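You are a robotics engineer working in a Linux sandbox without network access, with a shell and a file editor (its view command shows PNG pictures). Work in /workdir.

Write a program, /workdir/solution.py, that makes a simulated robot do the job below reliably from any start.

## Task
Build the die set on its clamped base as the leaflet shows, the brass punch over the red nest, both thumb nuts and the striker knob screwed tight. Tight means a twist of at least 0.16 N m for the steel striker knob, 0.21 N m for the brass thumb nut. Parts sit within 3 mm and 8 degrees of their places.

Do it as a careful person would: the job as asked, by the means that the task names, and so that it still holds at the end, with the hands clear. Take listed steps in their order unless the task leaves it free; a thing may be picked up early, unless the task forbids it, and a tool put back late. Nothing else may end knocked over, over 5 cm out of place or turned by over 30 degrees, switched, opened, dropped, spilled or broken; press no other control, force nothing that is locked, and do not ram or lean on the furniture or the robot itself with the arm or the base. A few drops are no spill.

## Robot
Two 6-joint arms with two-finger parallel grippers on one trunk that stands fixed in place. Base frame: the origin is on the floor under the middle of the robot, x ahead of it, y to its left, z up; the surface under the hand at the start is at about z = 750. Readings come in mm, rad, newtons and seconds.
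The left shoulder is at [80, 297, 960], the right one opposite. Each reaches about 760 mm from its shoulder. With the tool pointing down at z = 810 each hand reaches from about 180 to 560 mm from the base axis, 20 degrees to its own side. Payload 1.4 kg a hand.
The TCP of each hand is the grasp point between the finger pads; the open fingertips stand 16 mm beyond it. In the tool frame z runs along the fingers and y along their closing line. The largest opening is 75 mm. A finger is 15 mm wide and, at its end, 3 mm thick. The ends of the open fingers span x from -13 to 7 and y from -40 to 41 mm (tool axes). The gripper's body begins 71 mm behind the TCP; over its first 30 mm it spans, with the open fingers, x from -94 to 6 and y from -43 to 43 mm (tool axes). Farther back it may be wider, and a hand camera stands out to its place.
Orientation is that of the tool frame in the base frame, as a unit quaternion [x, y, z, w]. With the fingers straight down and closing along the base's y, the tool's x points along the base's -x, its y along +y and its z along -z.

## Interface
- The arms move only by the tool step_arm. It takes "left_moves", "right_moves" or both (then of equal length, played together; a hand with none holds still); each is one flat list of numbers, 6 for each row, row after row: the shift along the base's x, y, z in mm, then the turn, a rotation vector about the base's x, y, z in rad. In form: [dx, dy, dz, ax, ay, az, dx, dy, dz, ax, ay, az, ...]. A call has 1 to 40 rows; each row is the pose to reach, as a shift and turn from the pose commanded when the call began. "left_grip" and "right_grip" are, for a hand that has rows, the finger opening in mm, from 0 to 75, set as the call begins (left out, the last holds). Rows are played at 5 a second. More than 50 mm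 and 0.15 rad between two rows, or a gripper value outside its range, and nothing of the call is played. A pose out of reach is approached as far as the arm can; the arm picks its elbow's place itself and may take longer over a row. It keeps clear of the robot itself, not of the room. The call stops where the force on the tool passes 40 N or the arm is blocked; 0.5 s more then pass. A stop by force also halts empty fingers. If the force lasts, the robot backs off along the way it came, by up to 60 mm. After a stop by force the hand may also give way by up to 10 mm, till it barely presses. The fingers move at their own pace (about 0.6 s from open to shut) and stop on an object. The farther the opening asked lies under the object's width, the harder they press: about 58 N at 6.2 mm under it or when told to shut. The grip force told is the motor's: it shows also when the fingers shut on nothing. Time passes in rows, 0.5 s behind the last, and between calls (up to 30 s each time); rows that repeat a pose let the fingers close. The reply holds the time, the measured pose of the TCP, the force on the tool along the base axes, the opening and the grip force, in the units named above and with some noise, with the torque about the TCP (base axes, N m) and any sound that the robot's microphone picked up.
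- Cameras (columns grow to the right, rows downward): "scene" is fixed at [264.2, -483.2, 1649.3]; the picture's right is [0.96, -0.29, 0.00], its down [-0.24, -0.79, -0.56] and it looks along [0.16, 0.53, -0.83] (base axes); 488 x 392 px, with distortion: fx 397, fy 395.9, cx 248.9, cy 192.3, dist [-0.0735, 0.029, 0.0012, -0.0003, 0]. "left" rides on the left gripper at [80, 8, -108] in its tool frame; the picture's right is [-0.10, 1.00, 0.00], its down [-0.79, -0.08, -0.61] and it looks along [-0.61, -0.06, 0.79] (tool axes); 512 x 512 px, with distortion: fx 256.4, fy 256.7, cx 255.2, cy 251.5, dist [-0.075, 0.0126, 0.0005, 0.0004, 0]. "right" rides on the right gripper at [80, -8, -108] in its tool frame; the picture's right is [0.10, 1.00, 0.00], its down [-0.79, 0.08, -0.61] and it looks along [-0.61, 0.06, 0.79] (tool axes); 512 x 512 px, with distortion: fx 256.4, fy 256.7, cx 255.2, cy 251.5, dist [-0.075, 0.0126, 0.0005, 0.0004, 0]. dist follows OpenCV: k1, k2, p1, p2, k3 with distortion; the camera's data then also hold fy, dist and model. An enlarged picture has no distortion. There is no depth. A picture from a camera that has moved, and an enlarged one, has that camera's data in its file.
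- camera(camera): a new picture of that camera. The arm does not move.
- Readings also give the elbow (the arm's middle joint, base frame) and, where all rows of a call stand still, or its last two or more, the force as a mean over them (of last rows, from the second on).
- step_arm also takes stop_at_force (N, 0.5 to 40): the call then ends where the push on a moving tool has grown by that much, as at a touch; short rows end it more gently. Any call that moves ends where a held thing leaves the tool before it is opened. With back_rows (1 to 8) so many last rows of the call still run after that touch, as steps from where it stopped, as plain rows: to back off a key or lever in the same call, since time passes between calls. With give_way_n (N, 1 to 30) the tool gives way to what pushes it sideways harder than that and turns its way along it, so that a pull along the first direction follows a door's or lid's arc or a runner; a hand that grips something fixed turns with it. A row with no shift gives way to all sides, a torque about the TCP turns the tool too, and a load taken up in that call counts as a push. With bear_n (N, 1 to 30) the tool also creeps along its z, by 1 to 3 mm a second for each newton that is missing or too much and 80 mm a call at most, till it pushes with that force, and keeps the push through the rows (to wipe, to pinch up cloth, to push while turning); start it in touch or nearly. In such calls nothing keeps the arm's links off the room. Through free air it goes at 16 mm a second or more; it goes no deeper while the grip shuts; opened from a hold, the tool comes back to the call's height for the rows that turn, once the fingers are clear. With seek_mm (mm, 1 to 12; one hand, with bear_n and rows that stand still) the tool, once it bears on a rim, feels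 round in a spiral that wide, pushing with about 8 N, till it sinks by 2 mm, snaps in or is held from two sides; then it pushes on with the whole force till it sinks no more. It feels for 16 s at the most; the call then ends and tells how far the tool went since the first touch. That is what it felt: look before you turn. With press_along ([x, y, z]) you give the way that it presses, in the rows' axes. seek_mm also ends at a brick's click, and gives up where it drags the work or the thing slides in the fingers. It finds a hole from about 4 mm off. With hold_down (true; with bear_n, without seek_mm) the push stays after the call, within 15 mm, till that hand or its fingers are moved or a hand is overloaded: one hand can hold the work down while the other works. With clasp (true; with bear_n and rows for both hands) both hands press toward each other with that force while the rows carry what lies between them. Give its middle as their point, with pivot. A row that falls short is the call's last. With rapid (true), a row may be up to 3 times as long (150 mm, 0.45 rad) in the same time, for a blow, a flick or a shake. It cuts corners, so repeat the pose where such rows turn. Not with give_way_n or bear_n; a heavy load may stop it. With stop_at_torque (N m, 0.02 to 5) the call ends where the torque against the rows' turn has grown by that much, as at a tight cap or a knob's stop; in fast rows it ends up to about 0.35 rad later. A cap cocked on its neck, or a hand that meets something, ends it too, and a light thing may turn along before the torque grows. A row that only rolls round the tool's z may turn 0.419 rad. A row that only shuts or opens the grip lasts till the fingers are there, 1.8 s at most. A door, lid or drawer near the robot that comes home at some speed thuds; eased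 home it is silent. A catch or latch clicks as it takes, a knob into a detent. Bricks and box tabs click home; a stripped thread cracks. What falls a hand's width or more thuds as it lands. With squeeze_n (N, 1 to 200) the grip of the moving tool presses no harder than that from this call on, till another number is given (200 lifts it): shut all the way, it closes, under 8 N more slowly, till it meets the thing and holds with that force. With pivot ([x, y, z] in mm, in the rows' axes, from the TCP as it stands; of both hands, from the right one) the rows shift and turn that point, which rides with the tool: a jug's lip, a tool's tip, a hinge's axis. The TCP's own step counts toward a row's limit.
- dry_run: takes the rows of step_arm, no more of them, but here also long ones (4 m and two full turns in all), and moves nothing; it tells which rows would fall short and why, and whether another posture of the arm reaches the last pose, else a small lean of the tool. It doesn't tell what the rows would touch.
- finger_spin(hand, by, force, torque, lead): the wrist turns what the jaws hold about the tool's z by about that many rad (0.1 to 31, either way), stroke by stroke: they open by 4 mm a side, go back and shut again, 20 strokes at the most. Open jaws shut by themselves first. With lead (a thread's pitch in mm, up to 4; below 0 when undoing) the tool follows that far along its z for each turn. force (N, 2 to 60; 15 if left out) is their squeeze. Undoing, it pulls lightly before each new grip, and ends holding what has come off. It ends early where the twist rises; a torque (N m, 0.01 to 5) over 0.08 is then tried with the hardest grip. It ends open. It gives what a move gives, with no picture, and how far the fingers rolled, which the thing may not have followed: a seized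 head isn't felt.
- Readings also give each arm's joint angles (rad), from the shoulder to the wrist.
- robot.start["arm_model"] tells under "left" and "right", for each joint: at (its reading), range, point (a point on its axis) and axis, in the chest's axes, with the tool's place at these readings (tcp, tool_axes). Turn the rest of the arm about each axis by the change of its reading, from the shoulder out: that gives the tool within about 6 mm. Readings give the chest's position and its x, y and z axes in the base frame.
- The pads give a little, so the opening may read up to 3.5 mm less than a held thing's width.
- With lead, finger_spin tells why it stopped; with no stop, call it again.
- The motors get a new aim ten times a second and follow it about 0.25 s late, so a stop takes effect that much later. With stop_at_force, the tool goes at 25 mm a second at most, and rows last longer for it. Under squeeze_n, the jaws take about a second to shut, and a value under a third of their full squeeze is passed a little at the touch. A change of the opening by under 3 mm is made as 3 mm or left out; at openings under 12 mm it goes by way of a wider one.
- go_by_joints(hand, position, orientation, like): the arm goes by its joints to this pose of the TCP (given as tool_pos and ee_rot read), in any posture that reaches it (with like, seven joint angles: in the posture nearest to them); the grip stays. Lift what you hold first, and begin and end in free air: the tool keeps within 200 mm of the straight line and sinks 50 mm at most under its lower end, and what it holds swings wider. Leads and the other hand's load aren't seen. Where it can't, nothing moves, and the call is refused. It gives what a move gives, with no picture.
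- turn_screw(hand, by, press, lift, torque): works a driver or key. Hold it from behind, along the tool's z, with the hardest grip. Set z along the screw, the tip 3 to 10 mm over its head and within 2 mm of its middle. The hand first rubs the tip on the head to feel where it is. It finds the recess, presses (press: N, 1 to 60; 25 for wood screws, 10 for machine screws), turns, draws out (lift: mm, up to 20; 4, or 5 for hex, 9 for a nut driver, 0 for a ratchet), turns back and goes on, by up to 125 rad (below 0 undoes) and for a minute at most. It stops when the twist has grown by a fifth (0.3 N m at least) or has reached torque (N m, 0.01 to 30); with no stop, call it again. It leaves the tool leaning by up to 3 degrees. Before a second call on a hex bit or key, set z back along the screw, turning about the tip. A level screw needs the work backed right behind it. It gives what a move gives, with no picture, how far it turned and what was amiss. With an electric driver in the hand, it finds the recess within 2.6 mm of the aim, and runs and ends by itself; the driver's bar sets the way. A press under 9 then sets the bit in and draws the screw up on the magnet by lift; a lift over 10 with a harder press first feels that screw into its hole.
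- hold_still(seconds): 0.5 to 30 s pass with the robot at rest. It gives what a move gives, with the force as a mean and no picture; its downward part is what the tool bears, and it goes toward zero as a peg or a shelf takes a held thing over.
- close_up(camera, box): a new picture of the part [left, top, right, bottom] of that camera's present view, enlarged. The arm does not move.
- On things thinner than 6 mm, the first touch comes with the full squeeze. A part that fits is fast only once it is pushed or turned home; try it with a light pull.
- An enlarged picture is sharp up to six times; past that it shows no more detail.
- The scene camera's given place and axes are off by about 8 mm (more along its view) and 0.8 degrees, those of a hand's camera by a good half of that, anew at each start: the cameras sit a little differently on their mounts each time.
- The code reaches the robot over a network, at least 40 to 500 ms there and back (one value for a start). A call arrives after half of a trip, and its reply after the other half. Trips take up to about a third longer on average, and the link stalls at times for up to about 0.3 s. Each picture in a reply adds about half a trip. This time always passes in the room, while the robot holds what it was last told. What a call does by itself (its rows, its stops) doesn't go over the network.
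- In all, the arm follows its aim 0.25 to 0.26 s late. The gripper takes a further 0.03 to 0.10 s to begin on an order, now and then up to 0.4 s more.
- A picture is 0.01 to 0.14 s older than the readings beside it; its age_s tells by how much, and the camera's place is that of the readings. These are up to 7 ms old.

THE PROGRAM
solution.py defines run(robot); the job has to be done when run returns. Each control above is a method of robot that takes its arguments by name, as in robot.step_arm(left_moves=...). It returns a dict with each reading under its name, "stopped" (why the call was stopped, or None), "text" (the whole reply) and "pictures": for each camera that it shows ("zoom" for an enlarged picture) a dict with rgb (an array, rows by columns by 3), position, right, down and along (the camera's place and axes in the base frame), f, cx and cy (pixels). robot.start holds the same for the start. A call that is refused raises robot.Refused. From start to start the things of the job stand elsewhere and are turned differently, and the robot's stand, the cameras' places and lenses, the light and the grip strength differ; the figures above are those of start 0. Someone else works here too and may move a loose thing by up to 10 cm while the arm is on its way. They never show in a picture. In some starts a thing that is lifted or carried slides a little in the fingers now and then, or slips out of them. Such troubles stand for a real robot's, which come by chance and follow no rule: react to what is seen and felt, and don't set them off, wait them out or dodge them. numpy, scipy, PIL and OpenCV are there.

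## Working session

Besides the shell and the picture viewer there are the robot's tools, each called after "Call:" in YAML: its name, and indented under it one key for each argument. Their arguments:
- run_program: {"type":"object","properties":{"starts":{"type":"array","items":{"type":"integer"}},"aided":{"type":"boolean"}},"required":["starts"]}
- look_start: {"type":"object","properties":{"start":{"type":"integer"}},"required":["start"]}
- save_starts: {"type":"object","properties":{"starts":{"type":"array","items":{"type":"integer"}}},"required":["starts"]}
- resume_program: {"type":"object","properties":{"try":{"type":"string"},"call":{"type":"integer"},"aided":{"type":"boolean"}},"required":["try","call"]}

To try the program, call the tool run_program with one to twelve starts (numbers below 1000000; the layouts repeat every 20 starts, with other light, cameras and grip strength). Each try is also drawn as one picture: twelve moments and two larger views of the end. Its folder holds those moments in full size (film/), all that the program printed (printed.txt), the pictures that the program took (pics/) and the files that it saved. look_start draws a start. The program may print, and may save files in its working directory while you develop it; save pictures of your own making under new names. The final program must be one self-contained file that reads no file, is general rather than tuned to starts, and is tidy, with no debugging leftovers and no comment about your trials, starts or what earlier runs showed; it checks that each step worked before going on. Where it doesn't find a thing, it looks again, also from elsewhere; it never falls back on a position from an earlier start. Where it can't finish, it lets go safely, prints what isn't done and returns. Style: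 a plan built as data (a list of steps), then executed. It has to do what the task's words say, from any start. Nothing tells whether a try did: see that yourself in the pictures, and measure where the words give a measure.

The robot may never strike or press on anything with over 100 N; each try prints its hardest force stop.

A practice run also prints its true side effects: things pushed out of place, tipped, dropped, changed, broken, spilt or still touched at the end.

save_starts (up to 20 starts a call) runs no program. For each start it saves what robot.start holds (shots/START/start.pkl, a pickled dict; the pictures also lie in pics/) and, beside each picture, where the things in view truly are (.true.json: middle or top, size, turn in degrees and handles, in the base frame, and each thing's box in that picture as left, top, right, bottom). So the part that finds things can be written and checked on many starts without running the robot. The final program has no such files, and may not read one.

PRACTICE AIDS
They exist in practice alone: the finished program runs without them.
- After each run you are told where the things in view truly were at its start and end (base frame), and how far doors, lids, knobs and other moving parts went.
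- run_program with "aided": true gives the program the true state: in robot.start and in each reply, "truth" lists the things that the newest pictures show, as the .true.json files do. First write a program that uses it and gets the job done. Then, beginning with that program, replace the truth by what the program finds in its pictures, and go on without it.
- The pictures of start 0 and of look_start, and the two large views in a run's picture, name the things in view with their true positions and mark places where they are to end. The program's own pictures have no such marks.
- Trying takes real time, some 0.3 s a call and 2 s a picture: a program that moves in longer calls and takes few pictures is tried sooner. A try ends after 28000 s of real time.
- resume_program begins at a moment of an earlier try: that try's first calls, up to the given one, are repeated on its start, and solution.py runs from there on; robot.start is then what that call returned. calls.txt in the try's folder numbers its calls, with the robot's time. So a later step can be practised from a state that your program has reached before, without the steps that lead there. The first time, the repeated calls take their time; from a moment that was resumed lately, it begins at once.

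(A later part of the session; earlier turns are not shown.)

```bash
cd /workdir; cat src/a_geometry.py src/b_vision.py
```

```text
import functools
import itertools
from collections import namedtuple

import cv2
import numpy as np
from scipy.spatial import ConvexHull
from scipy.spatial.transform import Rotation

# ---------------------------------------------------------------- frames

UP = np.array([0.0, 0.0, 1.0])
norm = np.linalg.norm


def unit(v):
    return np.asarray(v, float) / max(norm(v), 1e-9)


def turn(vector):
    return Rotation.from_rotvec(np.asarray(vector, float)).as_matrix()


def turn_of(R):
    return Rotation.from_matrix(R).as_rotvec()


def frame(p=(0, 0, 0), R=None):
    T = np.eye(4)
    T[:3, 3] = p
    if R is not None:
        T[:3, :3] = R
    return T


def flat(x, y, z, yaw=0.0):
    """An upright frame; yaw in degrees."""
    return frame((x, y, z), turn(UP * np.radians(yaw)))


def inv(T):
    return frame(-T[:3, :3].T @ T[:3, 3], T[:3, :3].T)


def apply(T, P):
    return np.asarray(P, float) @ T[:3, :3].T + T[:3, 3]


def about(point, vector):
    """The motion that turns by a rotation vector about a point."""
    R = turn(vector)
    return frame(point - R @ point, R)


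def shifted(T, d):
    return frame(T[:3, 3] + d, T[:3, :3])


def between(A, B, s):
    w = turn_of(B[:3, :3] @ A[:3, :3].T)
    return frame(A[:3, 3] + s * (B[:3, 3] - A[:3, 3]), turn(s * w) @ A[:3, :3])


def gap(A, B):
    """Distance in mm and angle in degrees between two frames."""
    return norm(A[:3, 3] - B[:3, 3]), np.degrees(norm(turn_of(A[:3, :3] @ B[:3, :3].T)))


def yaw_of(T):
    return np.degrees(np.arctan2(T[1, 0], T[0, 0]))


def lean_of(T):
    return np.degrees(np.arccos(np.clip(T[2, 2], -1, 1)))


def wrap(degrees, period=360.0):
    return (degrees + period / 2) % period - period / 2


def swing(a, b):
    """The least rotation vector that takes direction a to direction b."""
    c = np.cross(a, b)
    return unit(c) * np.arctan2(norm(c), np.dot(a, b))


def tool_axes(heading, tilt, bank=0.0):
    """Tool pointing down, its camera looking toward `heading`, the fingers tilted that way."""
    return Rotation.from_euler("ZXY", [heading, bank, -tilt], degrees=True).as_matrix() @ np.diag([-1.0, 1, -1])


def carry(T):
    """The matrix that takes twists from a frame to its parent."""
    R = T[:3, :3]
    return np.block([[R, np.cross(T[:3, 3], R.T).T], [np.zeros((3, 3)), R]])


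def screws(twists):
    """The motions that twists (rows: shift, then turn) lead to."""
    v, w = np.atleast_2d(twists)[:, :3], np.atleast_2d(twists)[:, 3:]
    angle = np.maximum(norm(w, axis=1, keepdims=True), 1e-4)
    across = np.cross(w, v)
    T = np.tile(np.eye(4), (len(v), 1, 1))
    T[:, :3, :3] = turn(w)
    T[:, :3, 3] = v + across * (1 - np.cos(angle)) / angle ** 2 + np.cross(w, across) * (angle - np.sin(angle)) / angle ** 3
    return T


def moved(X, twist):
    return screws(twist)[0] @ X


def twist_of(T):
    w = turn_of(T[:3, :3])
    return np.r_[np.linalg.solve(screws(np.c_[np.eye(3), [w, w, w]])[:, :3, 3].T, T[:3, 3]), w]


def modes(T, shift, angle):
    """Doubt about a frame: twists (columns) for shifts in mm and turns in degrees along its axes."""
    return carry(T) * np.r_[np.broadcast_to(shift, 3), np.radians(np.broadcast_to(angle, 3))]


# ---------------------------------------------------------------- shapes


class Solid:
    """A convex body given by its corners."""

    def __init__(self, corners):
        self.corners = np.asarray(corners, float)
        planes = ConvexHull(self.corners).equations
        self.planes = planes[np.unique(planes.round(4), axis=0, return_index=True)[1]]
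        self.middle = (self.corners.min(0) + self.corners.max(0)) / 2
        self.radius = norm(self.corners - self.middle, axis=1).max()

    def distance(self, P):
        return (P @ self.planes[:, :3].T + self.planes[:, 3]).max(1)

    def skin(self, step):
        """Points all over the surface, about `step` apart."""
        spans = [np.linspace(a, b, int((b - a) / step) + 2) for a, b in zip(self.corners.min(0), self.corners.max(0))]
        grid = np.stack(np.meshgrid(*spans), -1).reshape(-1, 3)
        heights = grid @ self.planes[:, :3].T + self.planes[:, 3]
        height = heights.max(1)
        return (grid - height[:, None] * self.planes[heights.argmax(1), :3])[np.abs(height) < step / 2]

    def hides(self, eye, P, margin):
        """Which points lie behind the body, grown by `margin`, as seen from `eye`."""
        start = self.planes[:, :3] @ eye + self.planes[:, 3] - margin
        rate = (P - eye) @ self.planes[:, :3].T
        t = -start / np.where(np.abs(rate) < 1e-9, 1e-9, rate)
        enter = np.where(rate < 0, t, 0).max(1)
        leave = np.where(rate < 0, 1, t).min(1)
        return np.maximum(enter, 0) < np.minimum(leave, 1)


def box_corners(xs, ys, zs):
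    return list(itertools.product(xs, ys, zs))


def circle(n):
    a = (np.arange(n) + 0.5) * 2 * np.pi / n
    return np.c_[np.cos(a), np.sin(a), np.zeros(n)]


class Shape:
    """Something with edges to find in a picture, and solids that hide others or stand in the way."""
    solids = ()

    def edges(self, eye):
        """Points on the edges, the edges' directions there, and which of them show from `eye`."""
        return np.zeros((0, 3)), np.zeros((0, 3)), np.zeros(0, bool)


class Obstacle(Shape):
    def __init__(self, corners):
        self.solids = [Solid(corners)]


class Ring(Shape):
    """A level circle: the rim of a hole or of a painted dot."""

    def __init__(self, x, y, z, r):
        out = circle(int(np.clip(2.5 * r, 16, 32)))
        self.points, self.along, self.z = out * r + (x, y, z), np.cross(UP, out), z

    def edges(self, eye):
        return self.points, self.along, np.full(len(self.points), eye[2] > self.z)


class Block(Shape):
    """A box; its lowest edges, which lie in shadow when it stands on something, count only if `foot`."""

    def __init__(self, xs, ys, zs, step=5.0, foot=True):
        self.solids = [Solid(box_corners(xs, ys, zs))]
        span, eye3, rows = np.array([xs, ys, zs], float), np.eye(3), []
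        for a, i, j in itertools.product(range(3), (0, 1), (0, 1)):
            b, c = (a + 1) % 3, (a + 2) % 3
            if not foot and ((b == 2 and i == 0) or (c == 2 and j == 0)):
                continue
            n = max(2, round((span[a, 1] - span[a, 0]) / step))
            for s in (np.arange(n) + 1) / (n + 1):
                p = eye3[a] * (span[a, 0] + s * np.ptp(span[a])) + eye3[b] * span[b, i] + eye3[c] * span[c, j]
                rows.append([p, eye3[a], eye3[b] * (2 * i - 1), eye3[c] * (2 * j - 1)])
        self.points, self.along, self.face_a, self.face_b = np.array(rows).transpose(1, 0, 2)

    def edges(self, eye):
        view = eye - self.points
        view /= norm(view, axis=1)[:, None]
        a, b = (view * self.face_a).sum(1), (view * self.face_b).sum(1)
        grazing = (np.minimum(a, b) > 0) & (np.minimum(a, b) < 0.12)
        return self.points, self.along, (np.maximum(a, b) > 0.05) & ~grazing


class Lathe(Shape):
    """An upright turned part. `profile` is (radius, z) from the bottom up; its outline counts as
    edges, and so do the circles at the profile points listed in `creases`."""

    def __init__(self, profile, creases=(), x=0.0, y=0.0, step=2.0):
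        self.profile, self.creases, self.step = np.array(profile, float), creases, step
        self.origin = np.array([x, y, 0.0])
        d = np.diff(self.profile, axis=0)
        self.normals = np.vstack([(0, -1), np.c_[d[:, 1], -d[:, 0]] / norm(d, axis=1)[:, None], (0, 1)])
        runs = np.split(self.profile, 1 + np.flatnonzero(np.abs(d[:, 1]) < 1e-6))
        self.solids = [Solid(np.vstack([circle(16) * r + UP * z for r, z in run]) + self.origin) for run in runs]

    def edges(self, eye):
        eye = eye - self.origin
        points, along, shows = [], [], []
        for i, (r, z) in enumerate(self.profile):
            out = circle(int(np.clip(2 * np.pi * r / self.step, 16, 40)))
            P = out * r + UP * z
            below, above = (((eye - P) * (out * n[0] + UP * n[1])).sum(1) > 0 for n in self.normals[i:i + 2])
            points.append(P)
            along.append(np.cross(UP, out))
            shows.append((below != above) | (below & above & (i in self.creases)))
        for (r0, z0), (r1, z1), (nr, nz) in zip(self.profile, self.profile[1:], self.normals[1:]):
            n = int((z1 - z0) / self.step + 0.25)
            if n == 0:
                continue
            cosine = (r0 - nz * (eye[2] - z0) / nr) / max(np.hypot(*eye[:2]), 1e-6)
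            for side in (-1, 1):
                a = np.arctan2(eye[1], eye[0]) + side * np.arccos(np.clip(cosine, -1, 1))
                out = np.array([np.cos(a), np.sin(a), 0])
                A, B = out * r0 + UP * z0, out * r1 + UP * z1
                points.append(A + np.outer((np.arange(n) + 0.5) / n, B - A))
                along.append(np.tile(unit(B - A), (n, 1)))
                shows.append(np.full(n, abs(cosine) < 1))
        return np.vstack(points) + self.origin, np.vstack(along), np.concatenate(shows)


class Lines(Shape):
    """Straight edges that always show."""

    def __init__(self, segments, step=2.0):
        points, along = [], []
        for A, B in np.array(segments, float):
            n = max(2, round(norm(B - A) / step))
            points.append(A + np.outer((np.arange(n) + 0.5) / n, B - A))
            along.append(np.tile(unit(B - A), (n, 1)))
        self.points, self.along = np.vstack(points), np.vstack(along)

    def edges(self, eye):
        return self.points, self.along, np.ones(len(self.points), bool)


class Placed(Shape):
    """Shapes that sit at a pose on something else."""

    def __init__(self, pose, shapes):
        self.pose, self.shapes = pose, shapes

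    def edges(self, eye):
        points, along, shows = edges_of(self.shapes, apply(inv(self.pose), eye))
        return apply(self.pose, points), along @ self.pose[:3, :3].T, shows


def edges_of(shapes, eye):
    return [np.concatenate(x) for x in zip(*(s.edges(eye) for s in shapes))]


def hidden(P, screens):
    """Which points (camera frame) lie behind screens, each a (pose, shapes, margin)."""
    out = np.zeros(len(P), bool)
    for X, shapes, margin in screens:
        out |= hidden(P, [(X @ s.pose, s.shapes, margin) for s in shapes if isinstance(s, Placed)])
        back = inv(X)
        eye, Q = back[:3, 3], apply(back, P)
        rays = (Q - eye) / norm(Q - eye, axis=1)[:, None]
        for solid in (s for shape in shapes for s in shape.solids):
            near = ~out & (norm(np.cross(rays, solid.middle - eye), axis=1) < solid.radius + 3)
            if near.any():
                out[near] = solid.hides(eye, Q[near], margin)
    return out
# ---------------------------------------------------------------- fitting shapes to pictures

DIRECTIONS = 12
COLOURS = {"table": [(-0.22, 0.08), (-0.4, 0.14)], "green": [(-0.7, 0.2)], "grey": [(0.0, 0.0)], "wood": [(0.2, 0.3)],
           "gold": [(0.22, 0.8), (0.65, 0.85)], "paint": [(0.4, -0.05), (1.0, -0.05), (-0.18, -0.3)]}


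class Picture:
    """An enlarged picture: a pinhole camera without distortion."""

    def __init__(self, data, white=1.0):
        self.rgb, self.f, self.white = data["rgb"], float(data["f"]), white
        self.centre = np.array([data["cx"], data["cy"]], float)
        self.size = np.array(self.rgb.shape[1::-1])
        self.smooth = cv2.GaussianBlur(np.sqrt(self.rgb.astype(np.float32) + 4) * 22, (0, 0), 0.8)

    def project(self, P):
        return P[..., :2] / np.maximum(P[..., 2:], 1) * self.f + self.centre

    def shows(self, P, border=4):
        uv = self.project(P)
        return (P[..., 2] > 20) & (uv > border).all(-1) & (uv < self.size - 1 - border).all(-1)

    def sample(self, uv, image=None):
        uv = np.asarray(uv, np.float32)
        grid = uv.reshape(len(uv), -1, 2)
        image = self.smooth if image is None else image
        out = cv2.remap(image, grid, None, cv2.INTER_LINEAR, borderMode=cv2.BORDER_REPLICATE)
        return out.reshape(uv.shape[:-1] + image.shape[2:])

    def chroma(self):
        """For each pixel, the logarithms of red over green and of green over blue."""
        levels = np.log(cv2.GaussianBlur(np.float32(self.rgb / self.white), (0, 0), 0.7) + 12)
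        return levels[..., :2] - levels[..., 1:]

    def colours(self):
        """For each named colour, which pixels have it."""
        names, samples = zip(*[(name, sample) for name in COLOURS for sample in COLOURS[name]])
        nearest = np.array([((self.chroma - np.float32(sample)) ** 2).sum(2) for sample in samples]).argmin(0)
        return {name: np.float32(np.array(names) == name)[nearest] for name in COLOURS}

    def edge_profiles(self, uv, normal, reach):
        """How strongly, and how clearly from 0 to 1, an edge runs across each normal, pixel by pixel."""
        steps = np.arange(-reach - 1, reach + 2)[None, None, :, None]
        sides = np.array([-2.0, 0.0, 2.0])[None, :, None, None]
        tangent = normal[:, ::-1] * (1, -1)
        colour = self.sample(uv[:, None, None] + steps * normal[:, None, None] + sides * tangent[:, None, None])
        across = norm((colour[:, :, 2:] - colour[:, :, :-2]).mean(1), axis=-1) / 2
        lengthwise = norm(colour[:, 2, 1:-1] - colour[:, 0, 1:-1], axis=-1) / 4
        clear = np.maximum(across - 0.7 * lengthwise, 0)
        return across, clear ** 2 / (clear ** 2 + 3.0 ** 2)

    def edge_distances(self):
        """At half size and for each direction, the distance to the nearest edge that runs that way."""
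        small = cv2.resize(self.smooth, tuple((self.size // 2).tolist()), interpolation=cv2.INTER_AREA)
        dx, dy = cv2.Sobel(small, cv2.CV_32F, 1, 0), cv2.Sobel(small, cv2.CV_32F, 0, 1)
        doubled = cv2.GaussianBlur(np.dstack([(dx * dx - dy * dy).sum(2), (2 * dx * dy).sum(2)]), (0, 0), 0.7)
        runs = np.arctan2(doubled[..., 1], doubled[..., 0]) / 2 + np.pi / 2
        edges = cv2.Canny(dx.astype(np.int16), dy.astype(np.int16), 16, 36, L2gradient=True) > 0
        masks = [edges & (np.abs(wrap(np.degrees(runs) - k * 180 / DIRECTIONS, 180)) < 17) for k in range(DIRECTIONS)]
        return np.array([cv2.distanceTransform(np.uint8(~mask), cv2.DIST_L2, 3) for mask in masks]) * 2

    def edge_votes(self, Q, along, width):
        """For trial sets of edge points (camera frame), how much nearer than by chance the picture's edges are."""
        near = 1 / (1 + (np.minimum(self.edge_distances, 500) / width) ** 2)
        size = 2 * int(2 * width + 10) + 1
        table = np.pad(near - np.array([cv2.blur(layer, (size, size)) for layer in near]), ((0, 0), (1, 1), (1, 1)))
        flat_on = Q[..., :2] / np.maximum(Q[..., 2:], 1)
        runs = along[..., :2] - flat_on * along[..., 2:]
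        layer = np.rint(np.arctan2(runs[..., 1], runs[..., 0]) * DIRECTIONS / np.pi).astype(np.int32) % DIRECTIONS
        uv = np.clip((flat_on * self.f + self.centre + 0.5) / 2 + 1, 0, self.size // 2 + 1).astype(np.int32)
        return table[layer, uv[..., 1], uv[..., 0]].sum(-1)


Fit = namedtuple("Fit", "pose doubt share count")


class Traces:
    """The edges that a picture shows near those of a body at pose X (camera frame)."""

    def __init__(self, picture, X, P, along, reach):
        self.picture, self.P = picture, P
        Q = apply(X, P)
        self.uv = picture.project(Q)
        tangent = picture.project(Q + 0.1 * along @ X[:3, :3].T) - self.uv
        self.normal = tangent[:, ::-1] * (1, -1) / np.maximum(norm(tangent, axis=1), 1e-9)[:, None]
        strength, clear = picture.edge_profiles(self.uv, self.normal, reach)
        a, b, c = strength[:, :-2], strength[:, 1:-1], strength[:, 2:]
        self.peaks = np.where((b >= a) & (b > c), clear[:, 1:-1], 0)
        self.peaks *= np.sqrt(b / np.maximum(cv2.dilate(b, np.ones((1, 9), np.uint8)), 1e-6))
        self.offsets = np.arange(1 - reach, reach) + 0.5 * (c - a) / np.maximum(2 * b - a - c, 1e-6)
        self.noise = np.hypot(0.5, 0.12 * picture.f / Q[:, 2])

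    def rates(self, X):
        """Pixels along each normal for a twist of the body."""
        Q = apply(X, self.P)
        pull = np.c_[self.normal, -(self.normal * Q[:, :2]).sum(1) / Q[:, 2]] * (self.picture.f / Q[:, 2:])
        return np.c_[pull, np.cross(Q, pull)]

    def nearest(self, X, slack):
        """For each point the miss to the likeliest edge, and how likely that is."""
        miss = self.offsets - ((self.picture.project(apply(X, self.P)) - self.uv) * self.normal).sum(1)[:, None]
        likely = self.peaks * np.exp(-0.5 * np.minimum((miss / (slack * self.noise[:, None])) ** 2, 50))
        best = likely.argmax(1)[:, None]
        return np.take_along_axis(miss, best, 1)[:, 0], np.take_along_axis(likely, best, 1)[:, 0]


def showing(X, shapes, screens):
    """The edge points of a body at pose X, and their directions, that nothing hides."""
    eye = inv(X)[:3, 3]
    P, along, shows = edges_of(shapes, eye)
    shows &= np.abs((along * (P - eye)).sum(1)) < 0.97 * norm(P - eye, axis=1)
    shows[shows] = ~hidden(apply(X, P[shows]), [(X, shapes, -0.25), *screens])
    return P[shows], along[shows]


def trace(pictures, X, P, along, reach):
    """Trace each edge point in the most enlarged picture that holds it."""
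    out, left = [], np.ones(len(P), bool)
    for picture in sorted(pictures, key=lambda p: -p.f):
        use = left & picture.shows(apply(X, P))
        if use.sum() >= 4:
            out.append(Traces(picture, X, P[use], along[use], reach))
            left &= ~use
    return out


def polish(traces, X0, doubt, u, slacks):
    """Robust least squares for the pose moved(X0, doubt @ u), with u held near 0."""
    for slack in slacks:
        X = moved(X0, doubt @ u)
        H, g, score = np.eye(len(u)), -u, -0.5 * u @ u
        for t in traces:
            miss, likely = t.nearest(X, slack)
            J = t.rates(X) @ doubt
            w = likely / (2 * t.noise) ** 2
            H, g, score = H + J.T @ (J * w[:, None]), g + J.T @ (w * miss), score + likely.sum()
        u = u + np.linalg.solve(H, g)
    return score, u, H


def search(picture, X, P, along, doubt, rng):
    """Likely poses within the doubt, unlike each other: random trials that gather round the best ones."""
    few = rng.permutation(len(P))[:110]
    Q, along, worth = apply(X, P[few]), along[few] @ X[:3, :3].T, len(P) / len(few)
    pixels = (picture.project(np.array([apply(M, Q) for M in screws(0.1 * doubt.T)])) - picture.project(Q)).reshape(6, -1) * 10
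    values, ways = np.linalg.eigh(pixels @ pixels.T / len(Q))
    extents = np.sqrt(np.maximum(values, 1e-9))

    def cells(width):
        return np.prod(np.hypot(1, 2.2 * extents / width))

    width = next(w for w in 3 * 1.2 ** np.arange(30) if cells(w) < 1500)
    trials = 1.25 * rng.standard_normal((int(np.clip(6 * cells(width), 300, 9000)), 6))
    while True:
        M = screws(trials @ doubt.T).astype(np.float32)
        turns = M[:, :3, :3].transpose(0, 2, 1)
        votes = picture.edge_votes(np.float32(Q) @ turns + M[:, None, :3, 3], np.float32(along) @ turns, width)
        ranked, best = trials[np.argsort(0.25 * (trials ** 2).sum(1) - worth * votes)[:400]], []
        while len(ranked) and len(best) < (24 if width > 3.1 else 4):
            best.append(ranked[0])
            ranked = ranked[norm((ranked - ranked[0]) @ ways * extents, axis=1) > 1.2 * width]
        if width <= 3.1:
            return best
        steps = rng.standard_normal((60 * len(best), 6)) * np.minimum(0.45 * width / extents, 0.6) @ ways.T
        trials, width = np.vstack([best, np.repeat(best, 60, 0) + steps]), max(3.0, 0.65 * width)


def fit(pictures, X, shapes, doubt, screens=()):
    """The pose in the camera's frame, near X, at which the shapes' edges lie on the pictures' edges.
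    Also the doubt left, and the share and number of the edge points that were found."""
    values, vectors = np.linalg.eigh(doubt @ doubt.T)
    doubt = vectors * np.sqrt(np.maximum(values, 0))
    P, along = showing(X, shapes, screens)
    if len(P) < 8:
        return Fit(X, doubt, 0.0, 0)
    widest = max(pictures, key=lambda p: p.shows(apply(X, P)).sum() + p.f * 1e-4)
    starts = [np.zeros(6), *search(widest, X, P, along, doubt, np.random.default_rng(0))]
    tries = [polish(trace(pictures, moved(X, doubt @ u), P, along, 12), X, doubt, u, (4, 3, 2, 2, 1.5, 1.5)) for u in starts]
    _, u, _ = max(tries, key=lambda r: r[0])
    traces = trace(pictures, moved(X, doubt @ u), *showing(moved(X, doubt @ u), shapes, screens), 8)
    _, u, H = polish(traces, X, doubt, u, (3, 2, 2, 1.5, 1.5, 1.5))
    X = moved(X, doubt @ u)
    found = np.concatenate([t.nearest(X, 1.5)[1] for t in traces] + [[0]])
    return Fit(X, doubt @ np.linalg.cholesky(np.linalg.inv(H)), found.mean(), found.sum())


def colour_matches(picture, camera, patches, middle, reach, floor, yaws, cell=4.0):
    """Upright poses near `middle` at which patches, each (colour, points, weight), show their colours: best first."""
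    pad = int(max(norm(points[:, :2], axis=1).max() for _, points, _ in patches) / cell) + 2
    n = 2 * int(reach / cell) + 1
    steps = (np.arange(n + 2 * pad) - n // 2 - pad) * cell
    grid = np.stack(np.meshgrid(middle[0] + steps, middle[1] + steps, [floor], indexing="ij"), -1)[:, :, 0]

    @functools.lru_cache(maxsize=None)
    def plan(colour, z):
        P = apply(inv(camera), grid + UP * z)
        return cv2.blur(picture.sample(picture.project(P), picture.colours[colour]) * picture.shows(P), (2, 2))

    scores = np.zeros((len(yaws), n, n), np.float32)
    for score, yaw in zip(scores, yaws):
        for colour, points, weight in patches:
            total = np.zeros_like(score)
            for x, y, z in np.rint(apply(flat(0, 0, 0, yaw), points) / (cell, cell, 8) + (pad, pad, 0)).astype(int):
                total += plan(colour, 8 * z)[x:x + n, y:y + n]
            score += total * (weight / len(points))
    scores /= sum(max(weight, 0) for _, _, weight in patches)
    for _ in range(3):
        k, i, j = np.unravel_index(scores.argmax(), scores.shape)
        yield scores[k, i, j], flat(*grid[i + pad, j + pad], yaws[k])
        scores[np.abs(wrap(np.array(yaws) - yaws[k])) < 35, max(0, i - 6):i + 7, max(0, j - 6):j + 7] = 0
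```

```bash
cd /workdir; cat src/c_things.py src/d_arm.py
```

```text
# ---------------------------------------------------------------- the things of the job (mm)

TABLE = 750.0
BASE_TOP = 18.0
POST_X, POCKET_X, POCKET_DEPTH = 64.0, 23.0, 8.0
SHOULDER, STUD_TIP = BASE_TOP + 98.0, BASE_TOP + 116.0


class Thing:
    """A rigid thing. Its frame lies in the middle of its foot, z up; `pose` is None until it is found."""

    def __init__(self, name, colour, shapes, width=0.0, hold=0.0, mass=0.05, is_round=False):
        self.name, self.colour, self.shapes, self.mass, self.is_round = name, colour, shapes, mass, is_round
        self.width, self.hold = width, hold  # across what, and from which height up, the fingers take it
        self.solids = [solid for shape in shapes for solid in shape.solids]
        self.corners = np.vstack([solid.corners for solid in self.solids])
        self.skin = np.vstack([solid.skin(6.0) for solid in self.solids])
        self.height = self.corners[:, 2].max()
        self.pose = self.on = self.seat = None  # also what carries it, and its pose on that
        self.dots, self.gates = [], ()

    def core(self):
        """Points inside the thing, which show its colour from any side."""
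        if self.is_round:
            return np.vstack([circle(3) * 0.25 * self.width + UP * (self.hold + s * (self.height - self.hold)) for s in (0.3, 0.9)])
        x, y, z = self.solids[0].corners.max(0)
        return np.array(box_corners(np.linspace(8 - x, x - 8, 7), np.linspace(8 - y, y - 8, int(y / 16) + 1), [z]))

    def halo(self):
        """Points just beside the thing."""
        x, y, z = self.solids[0].corners.max(0)
        out = circle(20) / np.abs(circle(20)).max(1, keepdims=True) * (x + 9, y + 9, 0)
        return np.vstack([out[::2], out[1::2] + UP * z])


def post(x):
    return [Lathe([(5, BASE_TOP), (5, SHOULDER - 0.8), (4.2, SHOULDER)], x=x, step=3.0),
            Lathe([(4, SHOULDER), (4, STUD_TIP - 2.8), (3, STUD_TIP)], creases=(2,), x=x, step=1.2)]


def make_base():
    shapes = [Block((-87.8, 87.8), (-45.8, 37.7), (0, BASE_TOP), foot=False)]
    for s in (-1, 1):
        shapes += post(s * POST_X)
        shapes += [Ring(s * POCKET_X, -32, BASE_TOP, 7), Ring(s * POCKET_X, 0, BASE_TOP, 17.3),
                   Block(sorted((s * 81.4, s * 111.7)), (-15.6, 7.6), (BASE_TOP, BASE_TOP + 4.8), foot=False),
                   Obstacle(box_corners(sorted((s * 88, s * 111.5)), (-15.5, 7.5), (0, BASE_TOP)))]
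    base = Thing("base", "grey", shapes)
    base.dots = [circle(3) * 2 + (s * POCKET_X, -32, BASE_TOP) for s in (-1, 1)]
    return base


def make_rest():
    rails = [Block(sorted((s * 38, s * 50)), (-75, 75), (4.8, 16), foot=False) for s in (-1, 1)]
    return Thing("plate rest", "wood", [Block((-70, 70), (-75, 75), (0, 4.8), foot=False)] + rails)


def make_nest(name):
    shapes = [Lathe([(15, 0), (16, 1), (16, 24)], creases=(2,)), Ring(0, 0, 24, 12.5)]
    return Thing(name, "paint", shapes, width=32, hold=11.0, is_round=True)


def make_spring(name):
    shapes = [Lathe([(10.7, 0), (10.7, 60)], creases=(1,)), Ring(0, 0, 60, 5.5)]
    return Thing(name, "gold", shapes, width=22, hold=42.0, is_round=True)


def make_bush(name):
    profile = [(12, 0), (12, 8), (9, 8), (9, 28.6), (7.8, 30.1)]
    shapes = [Lathe(profile, creases=(1, 3, 4), step=1.5), Ring(0, 0, 30.1, 5.15)]
    return Thing(name, "gold", shapes, width=18, hold=13.0, is_round=True)


def make_nut(name):
    shapes = [Lathe([(8, 0), (8, 4.5), (14.6, 4.5), (14.6, 15)], creases=(3,), step=1.5), Ring(0, 0, 15, 4.15)]
    return Thing(name, "gold", shapes, width=30, hold=3.0, is_round=True)


def make_punch(name, colour):
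    shapes = [Lathe([(4.5, 0), (6, 1.5), (6, 28), (9.5, 28), (9.5, 37.4), (8.9, 38)], creases=(5,), step=1.5)]
    return Thing(name, colour, shapes, width=19, hold=29.5, is_round=True)


def make_knob(name):
    profile = [(4, 0), (4, 8), (13.7, 8), (13.7, 22.4), (12, 25.4), (6, 26.7), (1, 27)]
    return Thing(name, "grey", [Lathe(profile, creases=(3,), step=1.5)], width=28, hold=10.5, is_round=True)


def make_plate(name, colour, width, thickness, holes):
    shapes = [Block((-82, 82), (-width / 2, width / 2), (0, thickness), step=3.0)]
    shapes += [Ring(x, 0, thickness, r) for x, r in holes]
    return Thing(name, colour, shapes, width=width, hold=-2.0, mass=0.5)


def make_things():
    """The base, and the three holders with the parts that their pegs, holes and rails are made for."""
    board = Thing("peg board", "wood", [Block((-88, 88), (-95, 95), (0, 8), foot=False)])
    block, rest = Thing("punch block", "wood", [Block((-80, 80), (-22, 22), (0, 34))]), make_rest()
    silver = make_plate("silver plate", "grey", 40, 12, [(-64, 9.33), (64, 9.33), (-23, 6.34), (23, 6.34)])
    green = make_plate("green plate", "green", 34, 10, [(-64, 5.43), (64, 5.43), (0, 4.29)])
    places = [(make_nest("red nest"), board, (56, -60, 9)), (make_nest("blue nest"), board, (-56, -60, 9)),
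              (make_spring("first spring"), board, (-58, 64, 9)), (make_spring("second spring"), board, (0, 64, 9)),
              (make_bush("first bush"), board, (58, 2, 9)), (make_bush("second bush"), board, (58, 62, 9)),
              (make_nut("first nut"), board, (0, 2, 9)), (make_nut("second nut"), board, (-58, 2, 9)),
              (make_punch("brass punch", "gold"), block, (55, 0, 6)), (make_punch("black punch", "grey"), block, (-55, 0, 6)),
              (make_knob("knob"), block, (0, 0, 26)), (silver, rest, (0, -45, 16)), (green, rest, (0, 40, 16))]
    for part, holder, place in places:
        part.on, part.seat = holder, frame(place)
    return [make_base(), board, block, rest] + [part for part, _, _ in places]


def patches_of(thing, load):
    """The colours that a thing shows, with its load, and those that it doesn't show beside it."""
    parts = [(part.colour, apply(part.seat, part.core()), 1.0) for part in load]
    parts += [("paint", dot, 1.0) for dot in thing.dots]
    own = max(1.0, len(parts) / 3)
    return parts + [(thing.colour, thing.core(), own), (thing.colour, thing.halo(), -0.7 * own), ("table", thing.halo(), 0.5 * own)]


# ---------------------------------------------------------------- the hand (tool frame)

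FINGER_TIP, FINGER_BACK = 16.0, 6.5
PAD = np.array([-1.5, 0.0, 10.0])


def nominal_mount(side):
    s = 1 if side == "left" else -1
    axes = [[-0.0979 * s, -0.7869, -0.6093], [0.9952, -0.0774 * s, -0.06 * s], [0.0, -0.6123, 0.7907]]
    return frame((80, 7.85 * s, -107.8), turn(turn_of(np.array(axes))))


@functools.lru_cache(maxsize=None)
def hand_shapes(opening):
    """The fingers from their tips up, then the gripper's body."""
    sections = [(FINGER_TIP, -6, 3), (-9, -28, 8), (-37, -52, 22), (-50, -92, 34), (-60, -92, 34)]
    shapes = []
    for pair, s in itertools.product(zip(sections, sections[1:]), (-1, 1)):
        shapes.append(Obstacle([corner for z, x, thickness in pair for corner in
                                box_corners((x, FINGER_BACK), (s * opening / 2, s * (opening / 2 + thickness)), [z])]))
    return shapes + [Obstacle(box_corners((-92, FINGER_BACK), (-47, 47), (-84, -58))),
                     Obstacle(box_corners((-90, -14), (-30, 30), (-260, -84)))]


CAMERA_SHAPES = [Obstacle(box_corners((64, 96), (-20, 20), (-124, -92))),
                 Obstacle(box_corners((-14, 64), (-12, 12), (-114, -102)))]


def finger_outline(opening):
    """The fingers' edges as the hand's own camera sees them."""
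    edges = [((2.68, 3.98, 12), (2.74, 7.69, -9)), ((2.95, 10.49, -16), (2.88, 19.76, -38)), ((4.3, 0.7, 16), (4.3, 2, 16))]
    if opening >= 40:
        edges += [((-15.24, -0.06, 12), (-52.2, 2.09, -30)), ((-4, 0, 18.2), (3, 0, 18.2))]
    edges = np.array(edges) + (3.3, opening / 2, -4.3)
    return [Lines(np.vstack([edges, edges * (1, -1, 1)]), step=1.6)]
# ---------------------------------------------------------------- the arms

JOINTS = [0, 1, 3, 4, 5, 6]
BAND = np.array([0.9, 4.6, 2.2, 10.0, 9.5, 8.3]) * 1e-3  # how far friction keeps a joint off its aim, rad
GIVE = np.array([0.0, 1.8, 2.5, 22.0, 35.0, 0.0]) * 1e-6  # how far a load turns a joint, rad for each N mm
READING_NOISE, JOINT_NOISE = np.array([0.1, 0.1, 0.1, 6e-4, 6e-4, 6e-4]), 1e-3


class Chain:
    """An arm's kinematics, for many postures at once."""

    def __init__(self, model, chest):
        self.at, self.limits, points, axes = (np.array(model[k], float)[JOINTS] for k in ("at", "range", "point", "axis"))
        self.points, self.axes = apply(chest, points), axes @ chest[:3, :3].T / norm(axes, axis=1)[:, None]
        self.tool = chest @ frame(model["tcp"], turn(turn_of(np.array(model["tool_axes"]).T)))
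        self.limits[2, 0] = 0.3

    def forward(self, q):
        """Tool poses, and their Jacobians about the tool point."""
        q = np.atleast_2d(q)
        T, places, axes = np.tile(np.eye(4), (len(q), 1, 1)), [], []
        for point, axis, angle in zip(self.points, self.axes, (q - self.at).T):
            places.append(T[:, :3, :3] @ point + T[:, :3, 3])
            axes.append(T[:, :3, :3] @ axis)
            step = np.tile(np.eye(4), (len(q), 1, 1))
            step[:, :3, :3] = turn(np.outer(angle, axis))
            step[:, :3, 3] = point - step[:, :3, :3] @ point
            T = T @ step
        T = T @ self.tool
        places, axes = np.array(places), np.array(axes)
        return T, np.concatenate([np.cross(axes, T[:, :3, 3] - places), axes], axis=2).transpose(1, 2, 0)

    def pose(self, q):
        return self.forward(q)[0][0]

    def inverse(self, goals):
        """Elbow-up postures for tool poses; NaN where a pose is out of reach."""
        goals = np.reshape(goals, (-1, 4, 4))
        out = goals[:, :2, 3] - 170 * goals[:, :2, 2] - 44 * goals[:, :2, 0] - self.points[0, :2]
        now = self.points[3, :2] - self.points[0, :2]
        q = np.tile([0.0, 0.6, 1.4, 0.8, np.pi / 2, 0.0], (len(goals), 1))
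        q[:, 0] = self.at[0] + self.axes[0, 2] * (np.arctan2(out[:, 1], out[:, 0]) - np.arctan2(now[1], now[0]))
        weights, busy = np.array([1, 1, 1, 200, 200, 200.0]), np.arange(len(goals))
        for _ in range(30):
            T, J = self.forward(q[busy])
            G, J = goals[busy], J * weights[:, None]
            miss = np.c_[G[:, :3, 3] - T[:, :3, 3], turn_of(G[:, :3, :3] @ T[:, :3, :3].transpose(0, 2, 1))] * weights
            Jt = J.transpose(0, 2, 1)
            step = np.linalg.solve(Jt @ J + 20 * np.eye(6), Jt @ miss[:, :, None])[:, :, 0]
            q[busy] += step / np.maximum(1, np.abs(step).max(1, keepdims=True) / 0.4)
            q[:, 2] = np.maximum(q[:, 2], 0.2)
            busy = busy[norm(miss, axis=1) > 0.02]
            if len(busy) == 0:
                break
        q[busy] = np.nan
        return q

    def room(self, q):
        """How far each posture is from the nearest joint limit."""
        return np.nan_to_num(np.minimum(q - self.limits[:, 0], self.limits[:, 1] - q).min(-1), nan=-1.0)


class Trouble(Exception):
    """A step didn't go as it should."""


def eased(n):
    return (1 - np.cos(np.linspace(0, np.pi, n + 1)[1:])) / 2


class Arm:
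    """One arm. `q` is what the motors read; the joints truly stand at `q + offsets`."""

    def __init__(self, robot, side):
        self.robot, self.side = robot, side
        chest = frame(robot.start["chest position"], turn(turn_of(np.array(robot.start["chest axes"]).T)))
        self.chain = Chain(robot.start["arm_model"][side], chest)
        self.mount, self.white, self.knows_mount = nominal_mount(side), 1.0, False
        self.offsets, self.band, self.way = np.zeros(6), BAND, np.zeros(6)
        self.read(robot.start)
        self.command, self.unsure = self.chain.pose(self.q), 0.3  # the pose that the robot was last told
        self.held = self.grip = None  # the part in the hand, and its pose in the tool frame

    def read(self, reply):
        self.stopped = reply.get("stopped")
        self.width = reply[self.side + "_width"]
        self.force, self.moment = np.array(reply[self.side + "_ft_force"]), np.array(reply[self.side + "_moment"])
        q = np.array(reply[self.side + "_joint angles"], float)[JOINTS]
        R = Rotation.from_quat(reply[self.side + "_ee_rot"]).as_matrix()
        (T,), (J,) = self.chain.forward(q)
        miss = np.r_[reply[self.side + "_tool_pos"] - T[:3, 3], turn_of(R @ T[:3, :3].T)] / READING_NOISE
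        J = J / READING_NOISE[:, None]
        self.q = q + np.linalg.solve(J.T @ J + np.eye(6) / JOINT_NOISE ** 2, J.T @ miss)

    def tool(self):
        return self.chain.pose(self.q + self.offsets)

    def camera(self):
        return self.tool() @ self.mount

    def postures(self, poses):
        return self.chain.inverse(poses) - self.offsets

    def room(self, poses):
        return self.chain.room(self.postures(poses))

    def weight(self):
        return 0.0 if self.held is None else 9.81 * self.held.mass

    def play(self, poses, opening=None, **options):
        """Send commanded poses as rows; False if the robot stopped the call."""
        counts = [int(1 + max(d / 49, angle / 8.5)) for d, angle in map(gap, [self.command, *poses], poses)]
        poses = [between(A, B, (i + 1) / n) for A, B, n in zip([self.command, *poses], poses, counts) for i in range(n)]
        for first in range(0, len(poses), 40):
            part, start = np.array(poses[first:first + 40]), self.command
            rows = np.c_[part[:, :3, 3] - start[:3, 3], turn_of(part[:, :3, :3] @ start[:3, :3].T)]
            call = {self.side + "_moves": rows.ravel().tolist(), **options}
            if opening is not None:
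                call[self.side + "_grip"] = float(np.clip(opening, 0, 75))
            self.read(self.robot.step_arm(**call))
            self.command = part[-1]
            if self.stopped:
                self.command, self.way, self.unsure = self.chain.pose(self.q), np.zeros(6), 0.8
                return False
        return True

    def follow(self, path, free=True, **options):
        """Run through postures, each aim led by the joints' friction and the load. `free` expects no touch."""
        if self.chain.room(path).min() < 0:
            raise Trouble("a pose is out of reach")
        aims, mark = [], self.q
        for q, J in zip(path, self.chain.forward(path)[1]):
            moves = np.abs(q - mark) > 0.15 * BAND
            self.way, mark = np.where(moves, np.sign(q - mark), self.way), np.where(moves, q, mark)
            aims.append(q + self.way * self.band + self.weight() * GIVE * J[2])
        done = self.play(self.chain.forward(aims + aims[-1:])[0], **options)
        if self.held is not None and self.width < self.held.width - 6:
            raise Trouble(f"the {self.held.name} slipped out of the fingers")
        if free and not done:
            raise Trouble(f"the {self.side} arm was stopped ({self.stopped})")
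        if free and np.abs(path[-1] - path[max(0, len(path) - 3)]).max() < 0.06:
            self.learn(path[-1])
        return done

    def learn(self, wanted):
        """Put part of a miss in free air down to the wrist's friction, and part to the command."""
        self.band = self.band + 0.08 * np.clip((wanted - self.q) * self.way, -0.005, 0.005) * (BAND > 0.005)
        T, goal = self.chain.forward([self.q, wanted])[0]
        step = between(np.eye(4), inv(goal) @ T, self.unsure)
        self.command, self.unsure = self.command @ step, max(0.12, 0.6 * self.unsure)

    def travel(self, q, pace=1.0, **options):
        """Go to a posture by the joints."""
        poses = self.chain.forward(np.linspace(self.q, q, 21))[0]
        longest = max(max(d / 42, angle / 7) for d, angle in map(gap, poses, poses[1:]))
        rows = max(2, int(np.ceil(20 * longest * np.pi / 2 / pace)))
        return self.follow(self.q + np.outer(eased(rows), q - self.q), **options)

    def slide(self, goal, speed=60.0, **options):
        """Take the tool straight to a pose, at a mean speed in mm/s."""
        start = self.tool()
        distance, angle = gap(start, goal)
        rows = max(2, int(np.ceil(max(5 * distance / speed, angle / 4.5))))
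        return self.follow(self.postures([between(start, goal, s) for s in eased(rows)]), **options)

    def set_fingers(self, opening, **options):
        return self.play([self.command], opening, **options)

    def picture(self, points, margin=12.0):
        """An enlarged picture that holds these points of the camera's frame."""
        points = points[points[:, 2] > 25]
        flat_on = points[:, :2] / points[:, 2:]
        uv = np.clip(256 + 256 * flat_on * (1 - 0.06 * np.minimum((flat_on ** 2).sum(1, keepdims=True), 2)), 0, 511)
        half = int(np.clip(np.ptp(uv, axis=0).max() / 2 + margin, 42, 255))
        u, v = np.clip((uv.min(0) + uv.max(0)) / 2, half, 511 - half).astype(int).tolist()
        reply = self.robot.close_up(camera=self.side, box=[u - half, v - half, u + half, v + half])
        return Picture(reply["pictures"]["zoom"], self.white)

    def view(self):
        """All that the camera sees. The grey body of the gripper tells the colour of the light."""
        data = self.robot.close_up(camera=self.side, box=[0, 0, 512, 512])["pictures"]["zoom"]
        grey = data["rgb"][440:500, 220:292].mean((0, 1)) + 1
        self.white = grey / grey.mean()
        return Picture(data, self.white)
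```

```bash
cd /workdir; cat src/e_scene.py src/g_skills.py src/i_plan.py
```

```text
# ---------------------------------------------------------------- what is where

OFFSET_DOUBT = np.radians([0.8, 1.0, 1.2, 2.5, 2.5, 2.5])
OFFSET_DRIFT, LOAD_DRIFT = 0.004, 0.008  # rad that an offset changes by over a long move, and for each kg
VIEW_SHIFT, VIEW_TURN = 0.4, 0.12  # mm and degrees that a single view is good for
GOOD_SHARE, GOOD_COUNT = 0.45, 14


class Scene:
    """The things' poses and the arms' joint offsets, estimated together by a Kalman filter."""

    def __init__(self, arms, things):
        self.arms, self.things = arms, {thing.name: thing for thing in things}
        self.slots = {item: slice(6 * i, 6 * i + 6) for i, item in enumerate(arms + things)}
        self.spread = np.zeros((6 * len(self.slots),) * 2)
        self.last_view = {arm: (arm.q, 0.0) for arm in arms}
        for arm in arms:
            self.spread[self.slots[arm], self.slots[arm]] = np.diag(OFFSET_DOUBT ** 2)

    def __getitem__(self, name):
        return self.things[name]

    def standing(self, but=()):
        return [t for t in self.things.values() if t.pose is not None and t not in but]

    def riders(self, thing):
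        """All that a thing carries."""
        return [each for t in self.standing() if t.on is thing for each in [t] + self.riders(t)]

    def laden(self, thing):
        """A thing's shapes together with those of its riders."""
        return thing.shapes + [Placed(inv(thing.pose) @ t.pose, t.shapes) for t in self.riders(thing)]

    def put(self, thing, pose, shift, angle, on=None):
        """Believe a thing to be at a pose, within a doubt along its own axes; `on` is what carries it."""
        slot = self.slots[thing]
        self.spread[slot], self.spread[:, slot], thing.pose, thing.on = 0, 0, pose, on
        if on is not None:
            thing.seat = inv(on.pose) @ pose
            link = carry(inv(thing.seat))
            self.spread[slot] = link @ self.spread[self.slots[on]]
            self.spread[:, slot] = self.spread[:, self.slots[on]] @ link.T
        self.loosen(thing, shift, angle)

    def forget(self, thing):
        for each in [thing] + self.riders(thing):
            each.pose = None

    def loosen(self, thing, shift, angle):
        """Allow that a thing has moved a little, and its riders with it."""
        doubt = np.zeros((len(self.spread), 6))
        for t in [thing] + self.riders(thing):
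            doubt[self.slots[t]] = modes(inv(t.pose) @ thing.pose, shift, angle)
        self.spread += doubt @ doubt.T

    def drift(self, arm):
        """The joint offsets change with posture and load."""
        (q, mass), now = self.last_view[arm], 0.0 if arm.held is None else arm.held.mass
        change = np.hypot(OFFSET_DRIFT * min(norm(arm.q - q), 1.0) ** 0.75, LOAD_DRIFT * (now - mass))
        self.spread[self.slots[arm], self.slots[arm]] += change ** 2 * np.eye(6)
        self.last_view[arm] = arm.q, now

    def shake(self, arm):
        """Allow that an arm's joint offsets are not what they seemed."""
        self.spread[self.slots[arm], self.slots[arm]] += np.diag((0.3 * OFFSET_DOUBT) ** 2)

    def screens(self, arm, thing):
        """All that can hide a thing from an arm's camera."""
        view, tool = inv(arm.camera()), inv(arm.mount)
        screens = [(tool, hand_shapes(round(arm.width)), 0.6)]
        if arm.held is not None and arm.held is not thing:
            screens.append((tool @ arm.grip, arm.held.shapes, 0.6))
        return screens + [(view @ t.pose, t.shapes, -0.6) for t in self.standing(but=[thing] + self.riders(thing))]

    def sight(self, arm, thing, pictures, spotted=False):
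        """Fit a thing to pictures and learn from it; False if they don't show it where it should be.
        If it was just `spotted` by its colours, its place in the view is roughly known, but must fit better."""
        self.drift(arm)
        (T,), (J,) = arm.chain.forward(arm.q + arm.offsets)
        view = inv(T @ arm.mount)
        X = view @ thing.pose
        H = np.zeros((6, len(self.spread)))
        H[:, self.slots[thing]] = carry(X)
        H[:, self.slots[arm]] = -carry(view @ frame(T[:3, 3])) @ J
        loose = modes(inv(arm.mount), VIEW_SHIFT, VIEW_TURN)
        S = H @ self.spread @ H.T + loose @ loose.T
        hint = modes(X @ frame(UP * thing.height / 2, turn(swing(UP, unit(inv(X)[:3, 3])))), (6, 6, 40), 8)
        doubt = np.linalg.inv(np.linalg.inv(S) + spotted * np.linalg.inv(hint @ hint.T))
        found = fit(pictures, X, self.laden(thing), np.linalg.cholesky((doubt + doubt.T) / 2), self.screens(arm, thing))
        if found.share < GOOD_SHARE + 0.07 * spotted or found.count < GOOD_COUNT:
            return False
        gain = self.spread @ H.T @ np.linalg.inv(S)
        change = gain @ twist_of(found.pose @ inv(X))
        self.spread -= gain @ (S - found.doubt @ found.doubt.T) @ gain.T
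        for each in self.arms:
            each.offsets = each.offsets + change[self.slots[each]]
        for each in self.standing():
            each.pose = each.pose @ screws(change[self.slots[each]])[0]
        return True

    def look(self, arm, thing):
        return self.sight(arm, thing, [self.picture(arm, thing)])

    def spot(self, arm, thing, view, middle):
        """Pick a thing out of a wide view by its colours, and make sure of it by its edges."""
        load = [t for t in self.things.values() if t.on is thing]
        others = [apply(t.pose, t.skin)[:, :2] for t in self.standing() if bool(t.width) == bool(thing.width)]
        yaws = [0] if thing.is_round else range(0, 360, 10)
        for score, pose in colour_matches(view, arm.camera(), patches_of(thing, load), middle, 220, TABLE, yaws):
            if score < 0.5 or any(norm(skin - pose[:2, 3], axis=1).min() < 6 for skin in others):
                continue
            self.put(thing, pose, (50, 50, 8 if thing.width else 0.7), (0.15, 0.15, 0 if thing.is_round else 12))
            for part in load:
                self.put(part, pose @ part.seat, (1, 1, 0.4), (0.3, 0.3, 0 if part.is_round else 1), thing)
            picture = self.picture(arm, thing, apply(pose, thing.halo()))
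            if self.sight(arm, thing, [picture], spotted=True):
                return picture
            self.forget(thing)
        return None

    def picture(self, arm, thing, *points):
        """An enlarged picture of a thing with its riders, and of further points."""
        corners = [apply(arm.tool() @ arm.grip if t is arm.held else t.pose, t.corners) for t in [thing] + self.riders(thing)]
        return arm.picture(apply(inv(arm.camera()), np.vstack(corners + list(points))))

    def clearance(self, poses, opening, but=()):
        """For each tool pose, how far the hand stays from all that stands about, up to 12 mm."""
        points = np.vstack([apply(t.pose, t.skin) for t in self.standing(but)])
        solids = [shape.solids[0] for shape in hand_shapes(round(opening)) + CAMERA_SHAPES]
        corners, out = np.vstack([solid.corners for solid in solids[2:]]), []
        for T in poses:
            P = apply(inv(T), points[norm(points - T[:3, 3], axis=1) < 200])
            P = P[P[:, 2] < FINGER_TIP + 12]
            least = min(12.0, apply(T, corners)[:, 2].min() - TABLE)
            for i, solid in enumerate(solids):
                near = P[(np.abs(P - solid.middle) < np.ptp(solid.corners, axis=0) / 2 + 12).all(1)]
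                if len(near):
                    least = min(least, solid.distance(near).min() + (6.0 if i < 2 else 0.0))
            out.append(least)
        return np.array(out)
# ---------------------------------------------------------------- moving about and looking

SAFE = TABLE + STUD_TIP + 14  # the hand travels above this height
HOVER = TABLE + 80  # and above this one it is clear of all loose things


def grip_pose(part, heading, tilt, bank=0.0):
    """The tool's pose in a part's frame: the fingers' lowest corner comes down to the part's `hold`."""
    R, t = tool_axes(heading, tilt, bank), np.radians(tilt)
    rise = (FINGER_TIP - PAD[2]) * np.cos(t) + (FINGER_BACK - PAD[0]) * np.sin(t)
    return frame(UP * (part.hold + rise) - R @ PAD, R)


def lowest(arm, poses):
    points = [shape.solids[0].corners for shape in hand_shapes(75) + CAMERA_SHAPES]
    if arm.held is not None:
        points.append(apply(arm.grip, arm.held.corners))
    return min(apply(T, np.vstack(points))[:, 2].min() for T in poses)


def raised(arm, pose, height):
    """The pose lifted till the hand is above a height, and drawn toward the shoulder if reach calls for it."""
    pose = shifted(pose, UP * max(0.0, height - lowest(arm, [pose])))
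    back = unit((arm.chain.points[0] - pose[:3, 3]) * (1, 1, 0))
    options = np.array([shifted(pose, back * d) for d in range(0, 160, 8)])
    return options[np.argmax(arm.room(options) > 0.06)]


def go_over(arm, goal, opening=None):
    """Rise, travel over everything, and come down to a pose."""
    for extra in (0, 15, 30, 60):
        start, end = raised(arm, arm.tool(), SAFE + extra), raised(arm, goal, SAFE + extra)
        if lowest(arm, arm.chain.forward(np.linspace(*arm.chain.inverse([start, end]), 12))[0]) > SAFE - 4:
            break
    if gap(start, arm.tool())[0] > 3:
        arm.slide(start, 120)
    arm.travel(arm.postures(end)[0], 0.7 if arm.held else 1.0, opening=opening)
    if gap(end, goal)[0] > 1:
        arm.slide(goal, 90)


def park(arm):
    pose = frame((300, 350 if arm.side == "left" else -350, 1000), tool_axes(0, 20))
    if gap(arm.tool(), pose)[0] > 45:
        go_over(arm, pose)


def face(arm, target, aside=0.0, distance=330.0):
    """Go where the camera has a point in the part of its view that the fingers leave free; False if out of reach."""
    x, y, _ = target - arm.chain.points[0]
    axes = [tool_axes(np.degrees(np.arctan2(y, x)) + aside, tilt) for tilt in range(15 if aside else 5, 50, 5)]
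    poses = [frame(target - R @ apply(arm.mount, unit([0, -0.42, 1]) * distance), R) for R in axes]
    poses = [shifted(T, UP * max(0.0, SAFE - lowest(arm, [T]))) for T in poses]
    within = arm.room(poses) > 0.12
    if within.any():
        go_over(arm, poses[within.argmax()], opening=75)
        if not arm.knows_mount:
            find_fingers(arm)
    return within.any()


def find_fingers(arm):
    """Measure how the camera sits on the hand."""
    shapes = finger_outline(arm.width)
    picture = arm.picture(apply(inv(arm.mount), shapes[0].points), margin=25)
    found = fit([picture], inv(arm.mount), shapes, modes(inv(arm.mount), 4.0, 0.15))
    if found.share > 0.6:
        arm.mount, arm.knows_mount = inv(found.pose), True


def warmth(arm, picture, points):
    """How much more red than blue a picture shows at some points."""
    return np.median(picture.sample(picture.project(apply(inv(arm.camera()), points)), picture.chroma).sum(1))


def ease(arm, scene, poses, lift, opening, but):
    """How well each tool pose suits: reachable, also when lifted, and clear of things."""
    poses = np.array(poses)
    room = np.minimum(arm.room(poses), arm.room([shifted(T, UP * lift) for T in poses]))
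    score, within = np.full(len(poses), -np.inf), room > 0.07
    clear = scene.clearance(poses[within], opening, but)
    score[within] = np.minimum(clear, 7) + 3 * np.minimum(clear - 1, 0) + 14 * np.minimum(room[within], 0.3)
    return score


def see_held(scene, arm, pictures):
    """Measure how the part lies in the fingers: it can slide between the pads, and turn a little."""
    part, tool = arm.held, inv(arm.mount)
    for shift, angle in ((2.0, 1.0), (6.0, 8.0)):
        doubt = modes(tool @ frame(PAD), (shift, 0.3, shift), (0.3, angle, 0.3))
        found = fit(pictures, tool @ arm.grip, part.shapes, doubt, scene.screens(arm, part))
        if found.share > GOOD_SHARE:
            arm.grip = arm.mount @ found.pose
            return True
    return False
# ---------------------------------------------------------------- the plan

Step = namedtuple("Step", "words skill arguments")

RED, BLUE, ONE_POST, OTHER_POST = POCKET_X, -POCKET_X, POST_X, -POST_X  # along the base, toward the red dot
NUT_TORQUE, KNOB_TORQUE = 0.21, 0.16
FIRST_NUT, SECOND_NUT = Seat("base", ONE_POST, 118, (16,)), Seat("base", OTHER_POST, 118, (16,))
KNOB = Seat("green plate", 0, 2, (8,))

PLAN = [
    Step("find the base and the parts", find_all, ()),
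    Step("take the measure of the arms", calibrate, ()),
    Step("red nest in the pocket by the red dot", put_in, ("red nest", Seat("base", RED, 10, (8,)))),
    Step("blue nest in the pocket by the blue dot", put_in, ("blue nest", Seat("base", BLUE, 10, (8,)))),
    Step("first spring on its post", put_in, ("first spring", Seat("base", ONE_POST, 18, (116, 98)))),
    Step("second spring on its post", put_in, ("second spring", Seat("base", OTHER_POST, 18, (116, 98)))),
    Step("first bush on its spring", put_in, ("first bush", Seat("base", ONE_POST, 78, (56, 38)))),
    Step("second bush on its spring", put_in, ("second bush", Seat("base", OTHER_POST, 78, (56, 38)))),
    Step("silver plate on the bushes", put_in, ("silver plate", Seat("base", 0, 86, (48, 22)))),
    Step("brass punch over the red nest", put_in, ("brass punch", Seat("silver plate", RED, -16, (28,)))),
    Step("black punch over the blue nest", put_in, ("black punch", Seat("silver plate", BLUE, -16, (28,)))),
    Step("green plate on the posts", put_in, ("green plate", Seat("base", 0, 108, (26, 8)))),
    Step("first thumb nut on its post", start_thread, ("first nut", FIRST_NUT)),
    Step("first thumb nut tight", tighten, ("first nut", FIRST_NUT, NUT_TORQUE)),
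    Step("second thumb nut on its post", start_thread, ("second nut", SECOND_NUT)),
    Step("second thumb nut tight", tighten, ("second nut", SECOND_NUT, NUT_TORQUE)),
    Step("striker knob in the green plate", start_thread, ("knob", KNOB)),
    Step("striker knob tight", tighten, ("knob", KNOB, KNOB_TORQUE)),
]
ATTEMPTS = 5


def recover(job):
    """After a trouble: note what has left the fingers, and open empty hands."""
    for arm in job.arms:
        if arm.held is not None and arm.width < arm.held.width - 6:
            job.lose(arm.held, arm.tool()[:3, 3])
            arm.held = None
        if arm.held is None and arm.width < 60:
            arm.set_fingers(max(arm.width + 10, 30))


def carry_out(job, step):
    for _ in range(ATTEMPTS):
        try:
            step.skill(job, *step.arguments)
            return True
        except Trouble as trouble:
            print(f"{step.words}: {trouble}")
            recover(job)
    return False


def run(robot):
    job = Job(robot)
    left = list(itertools.dropwhile(lambda step: carry_out(job, step), PLAN))
    for arm in job.arms:
        park(arm)
    print("Not done: " + "; ".join(step.words for step in left) if left else "The die set is built.")
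```

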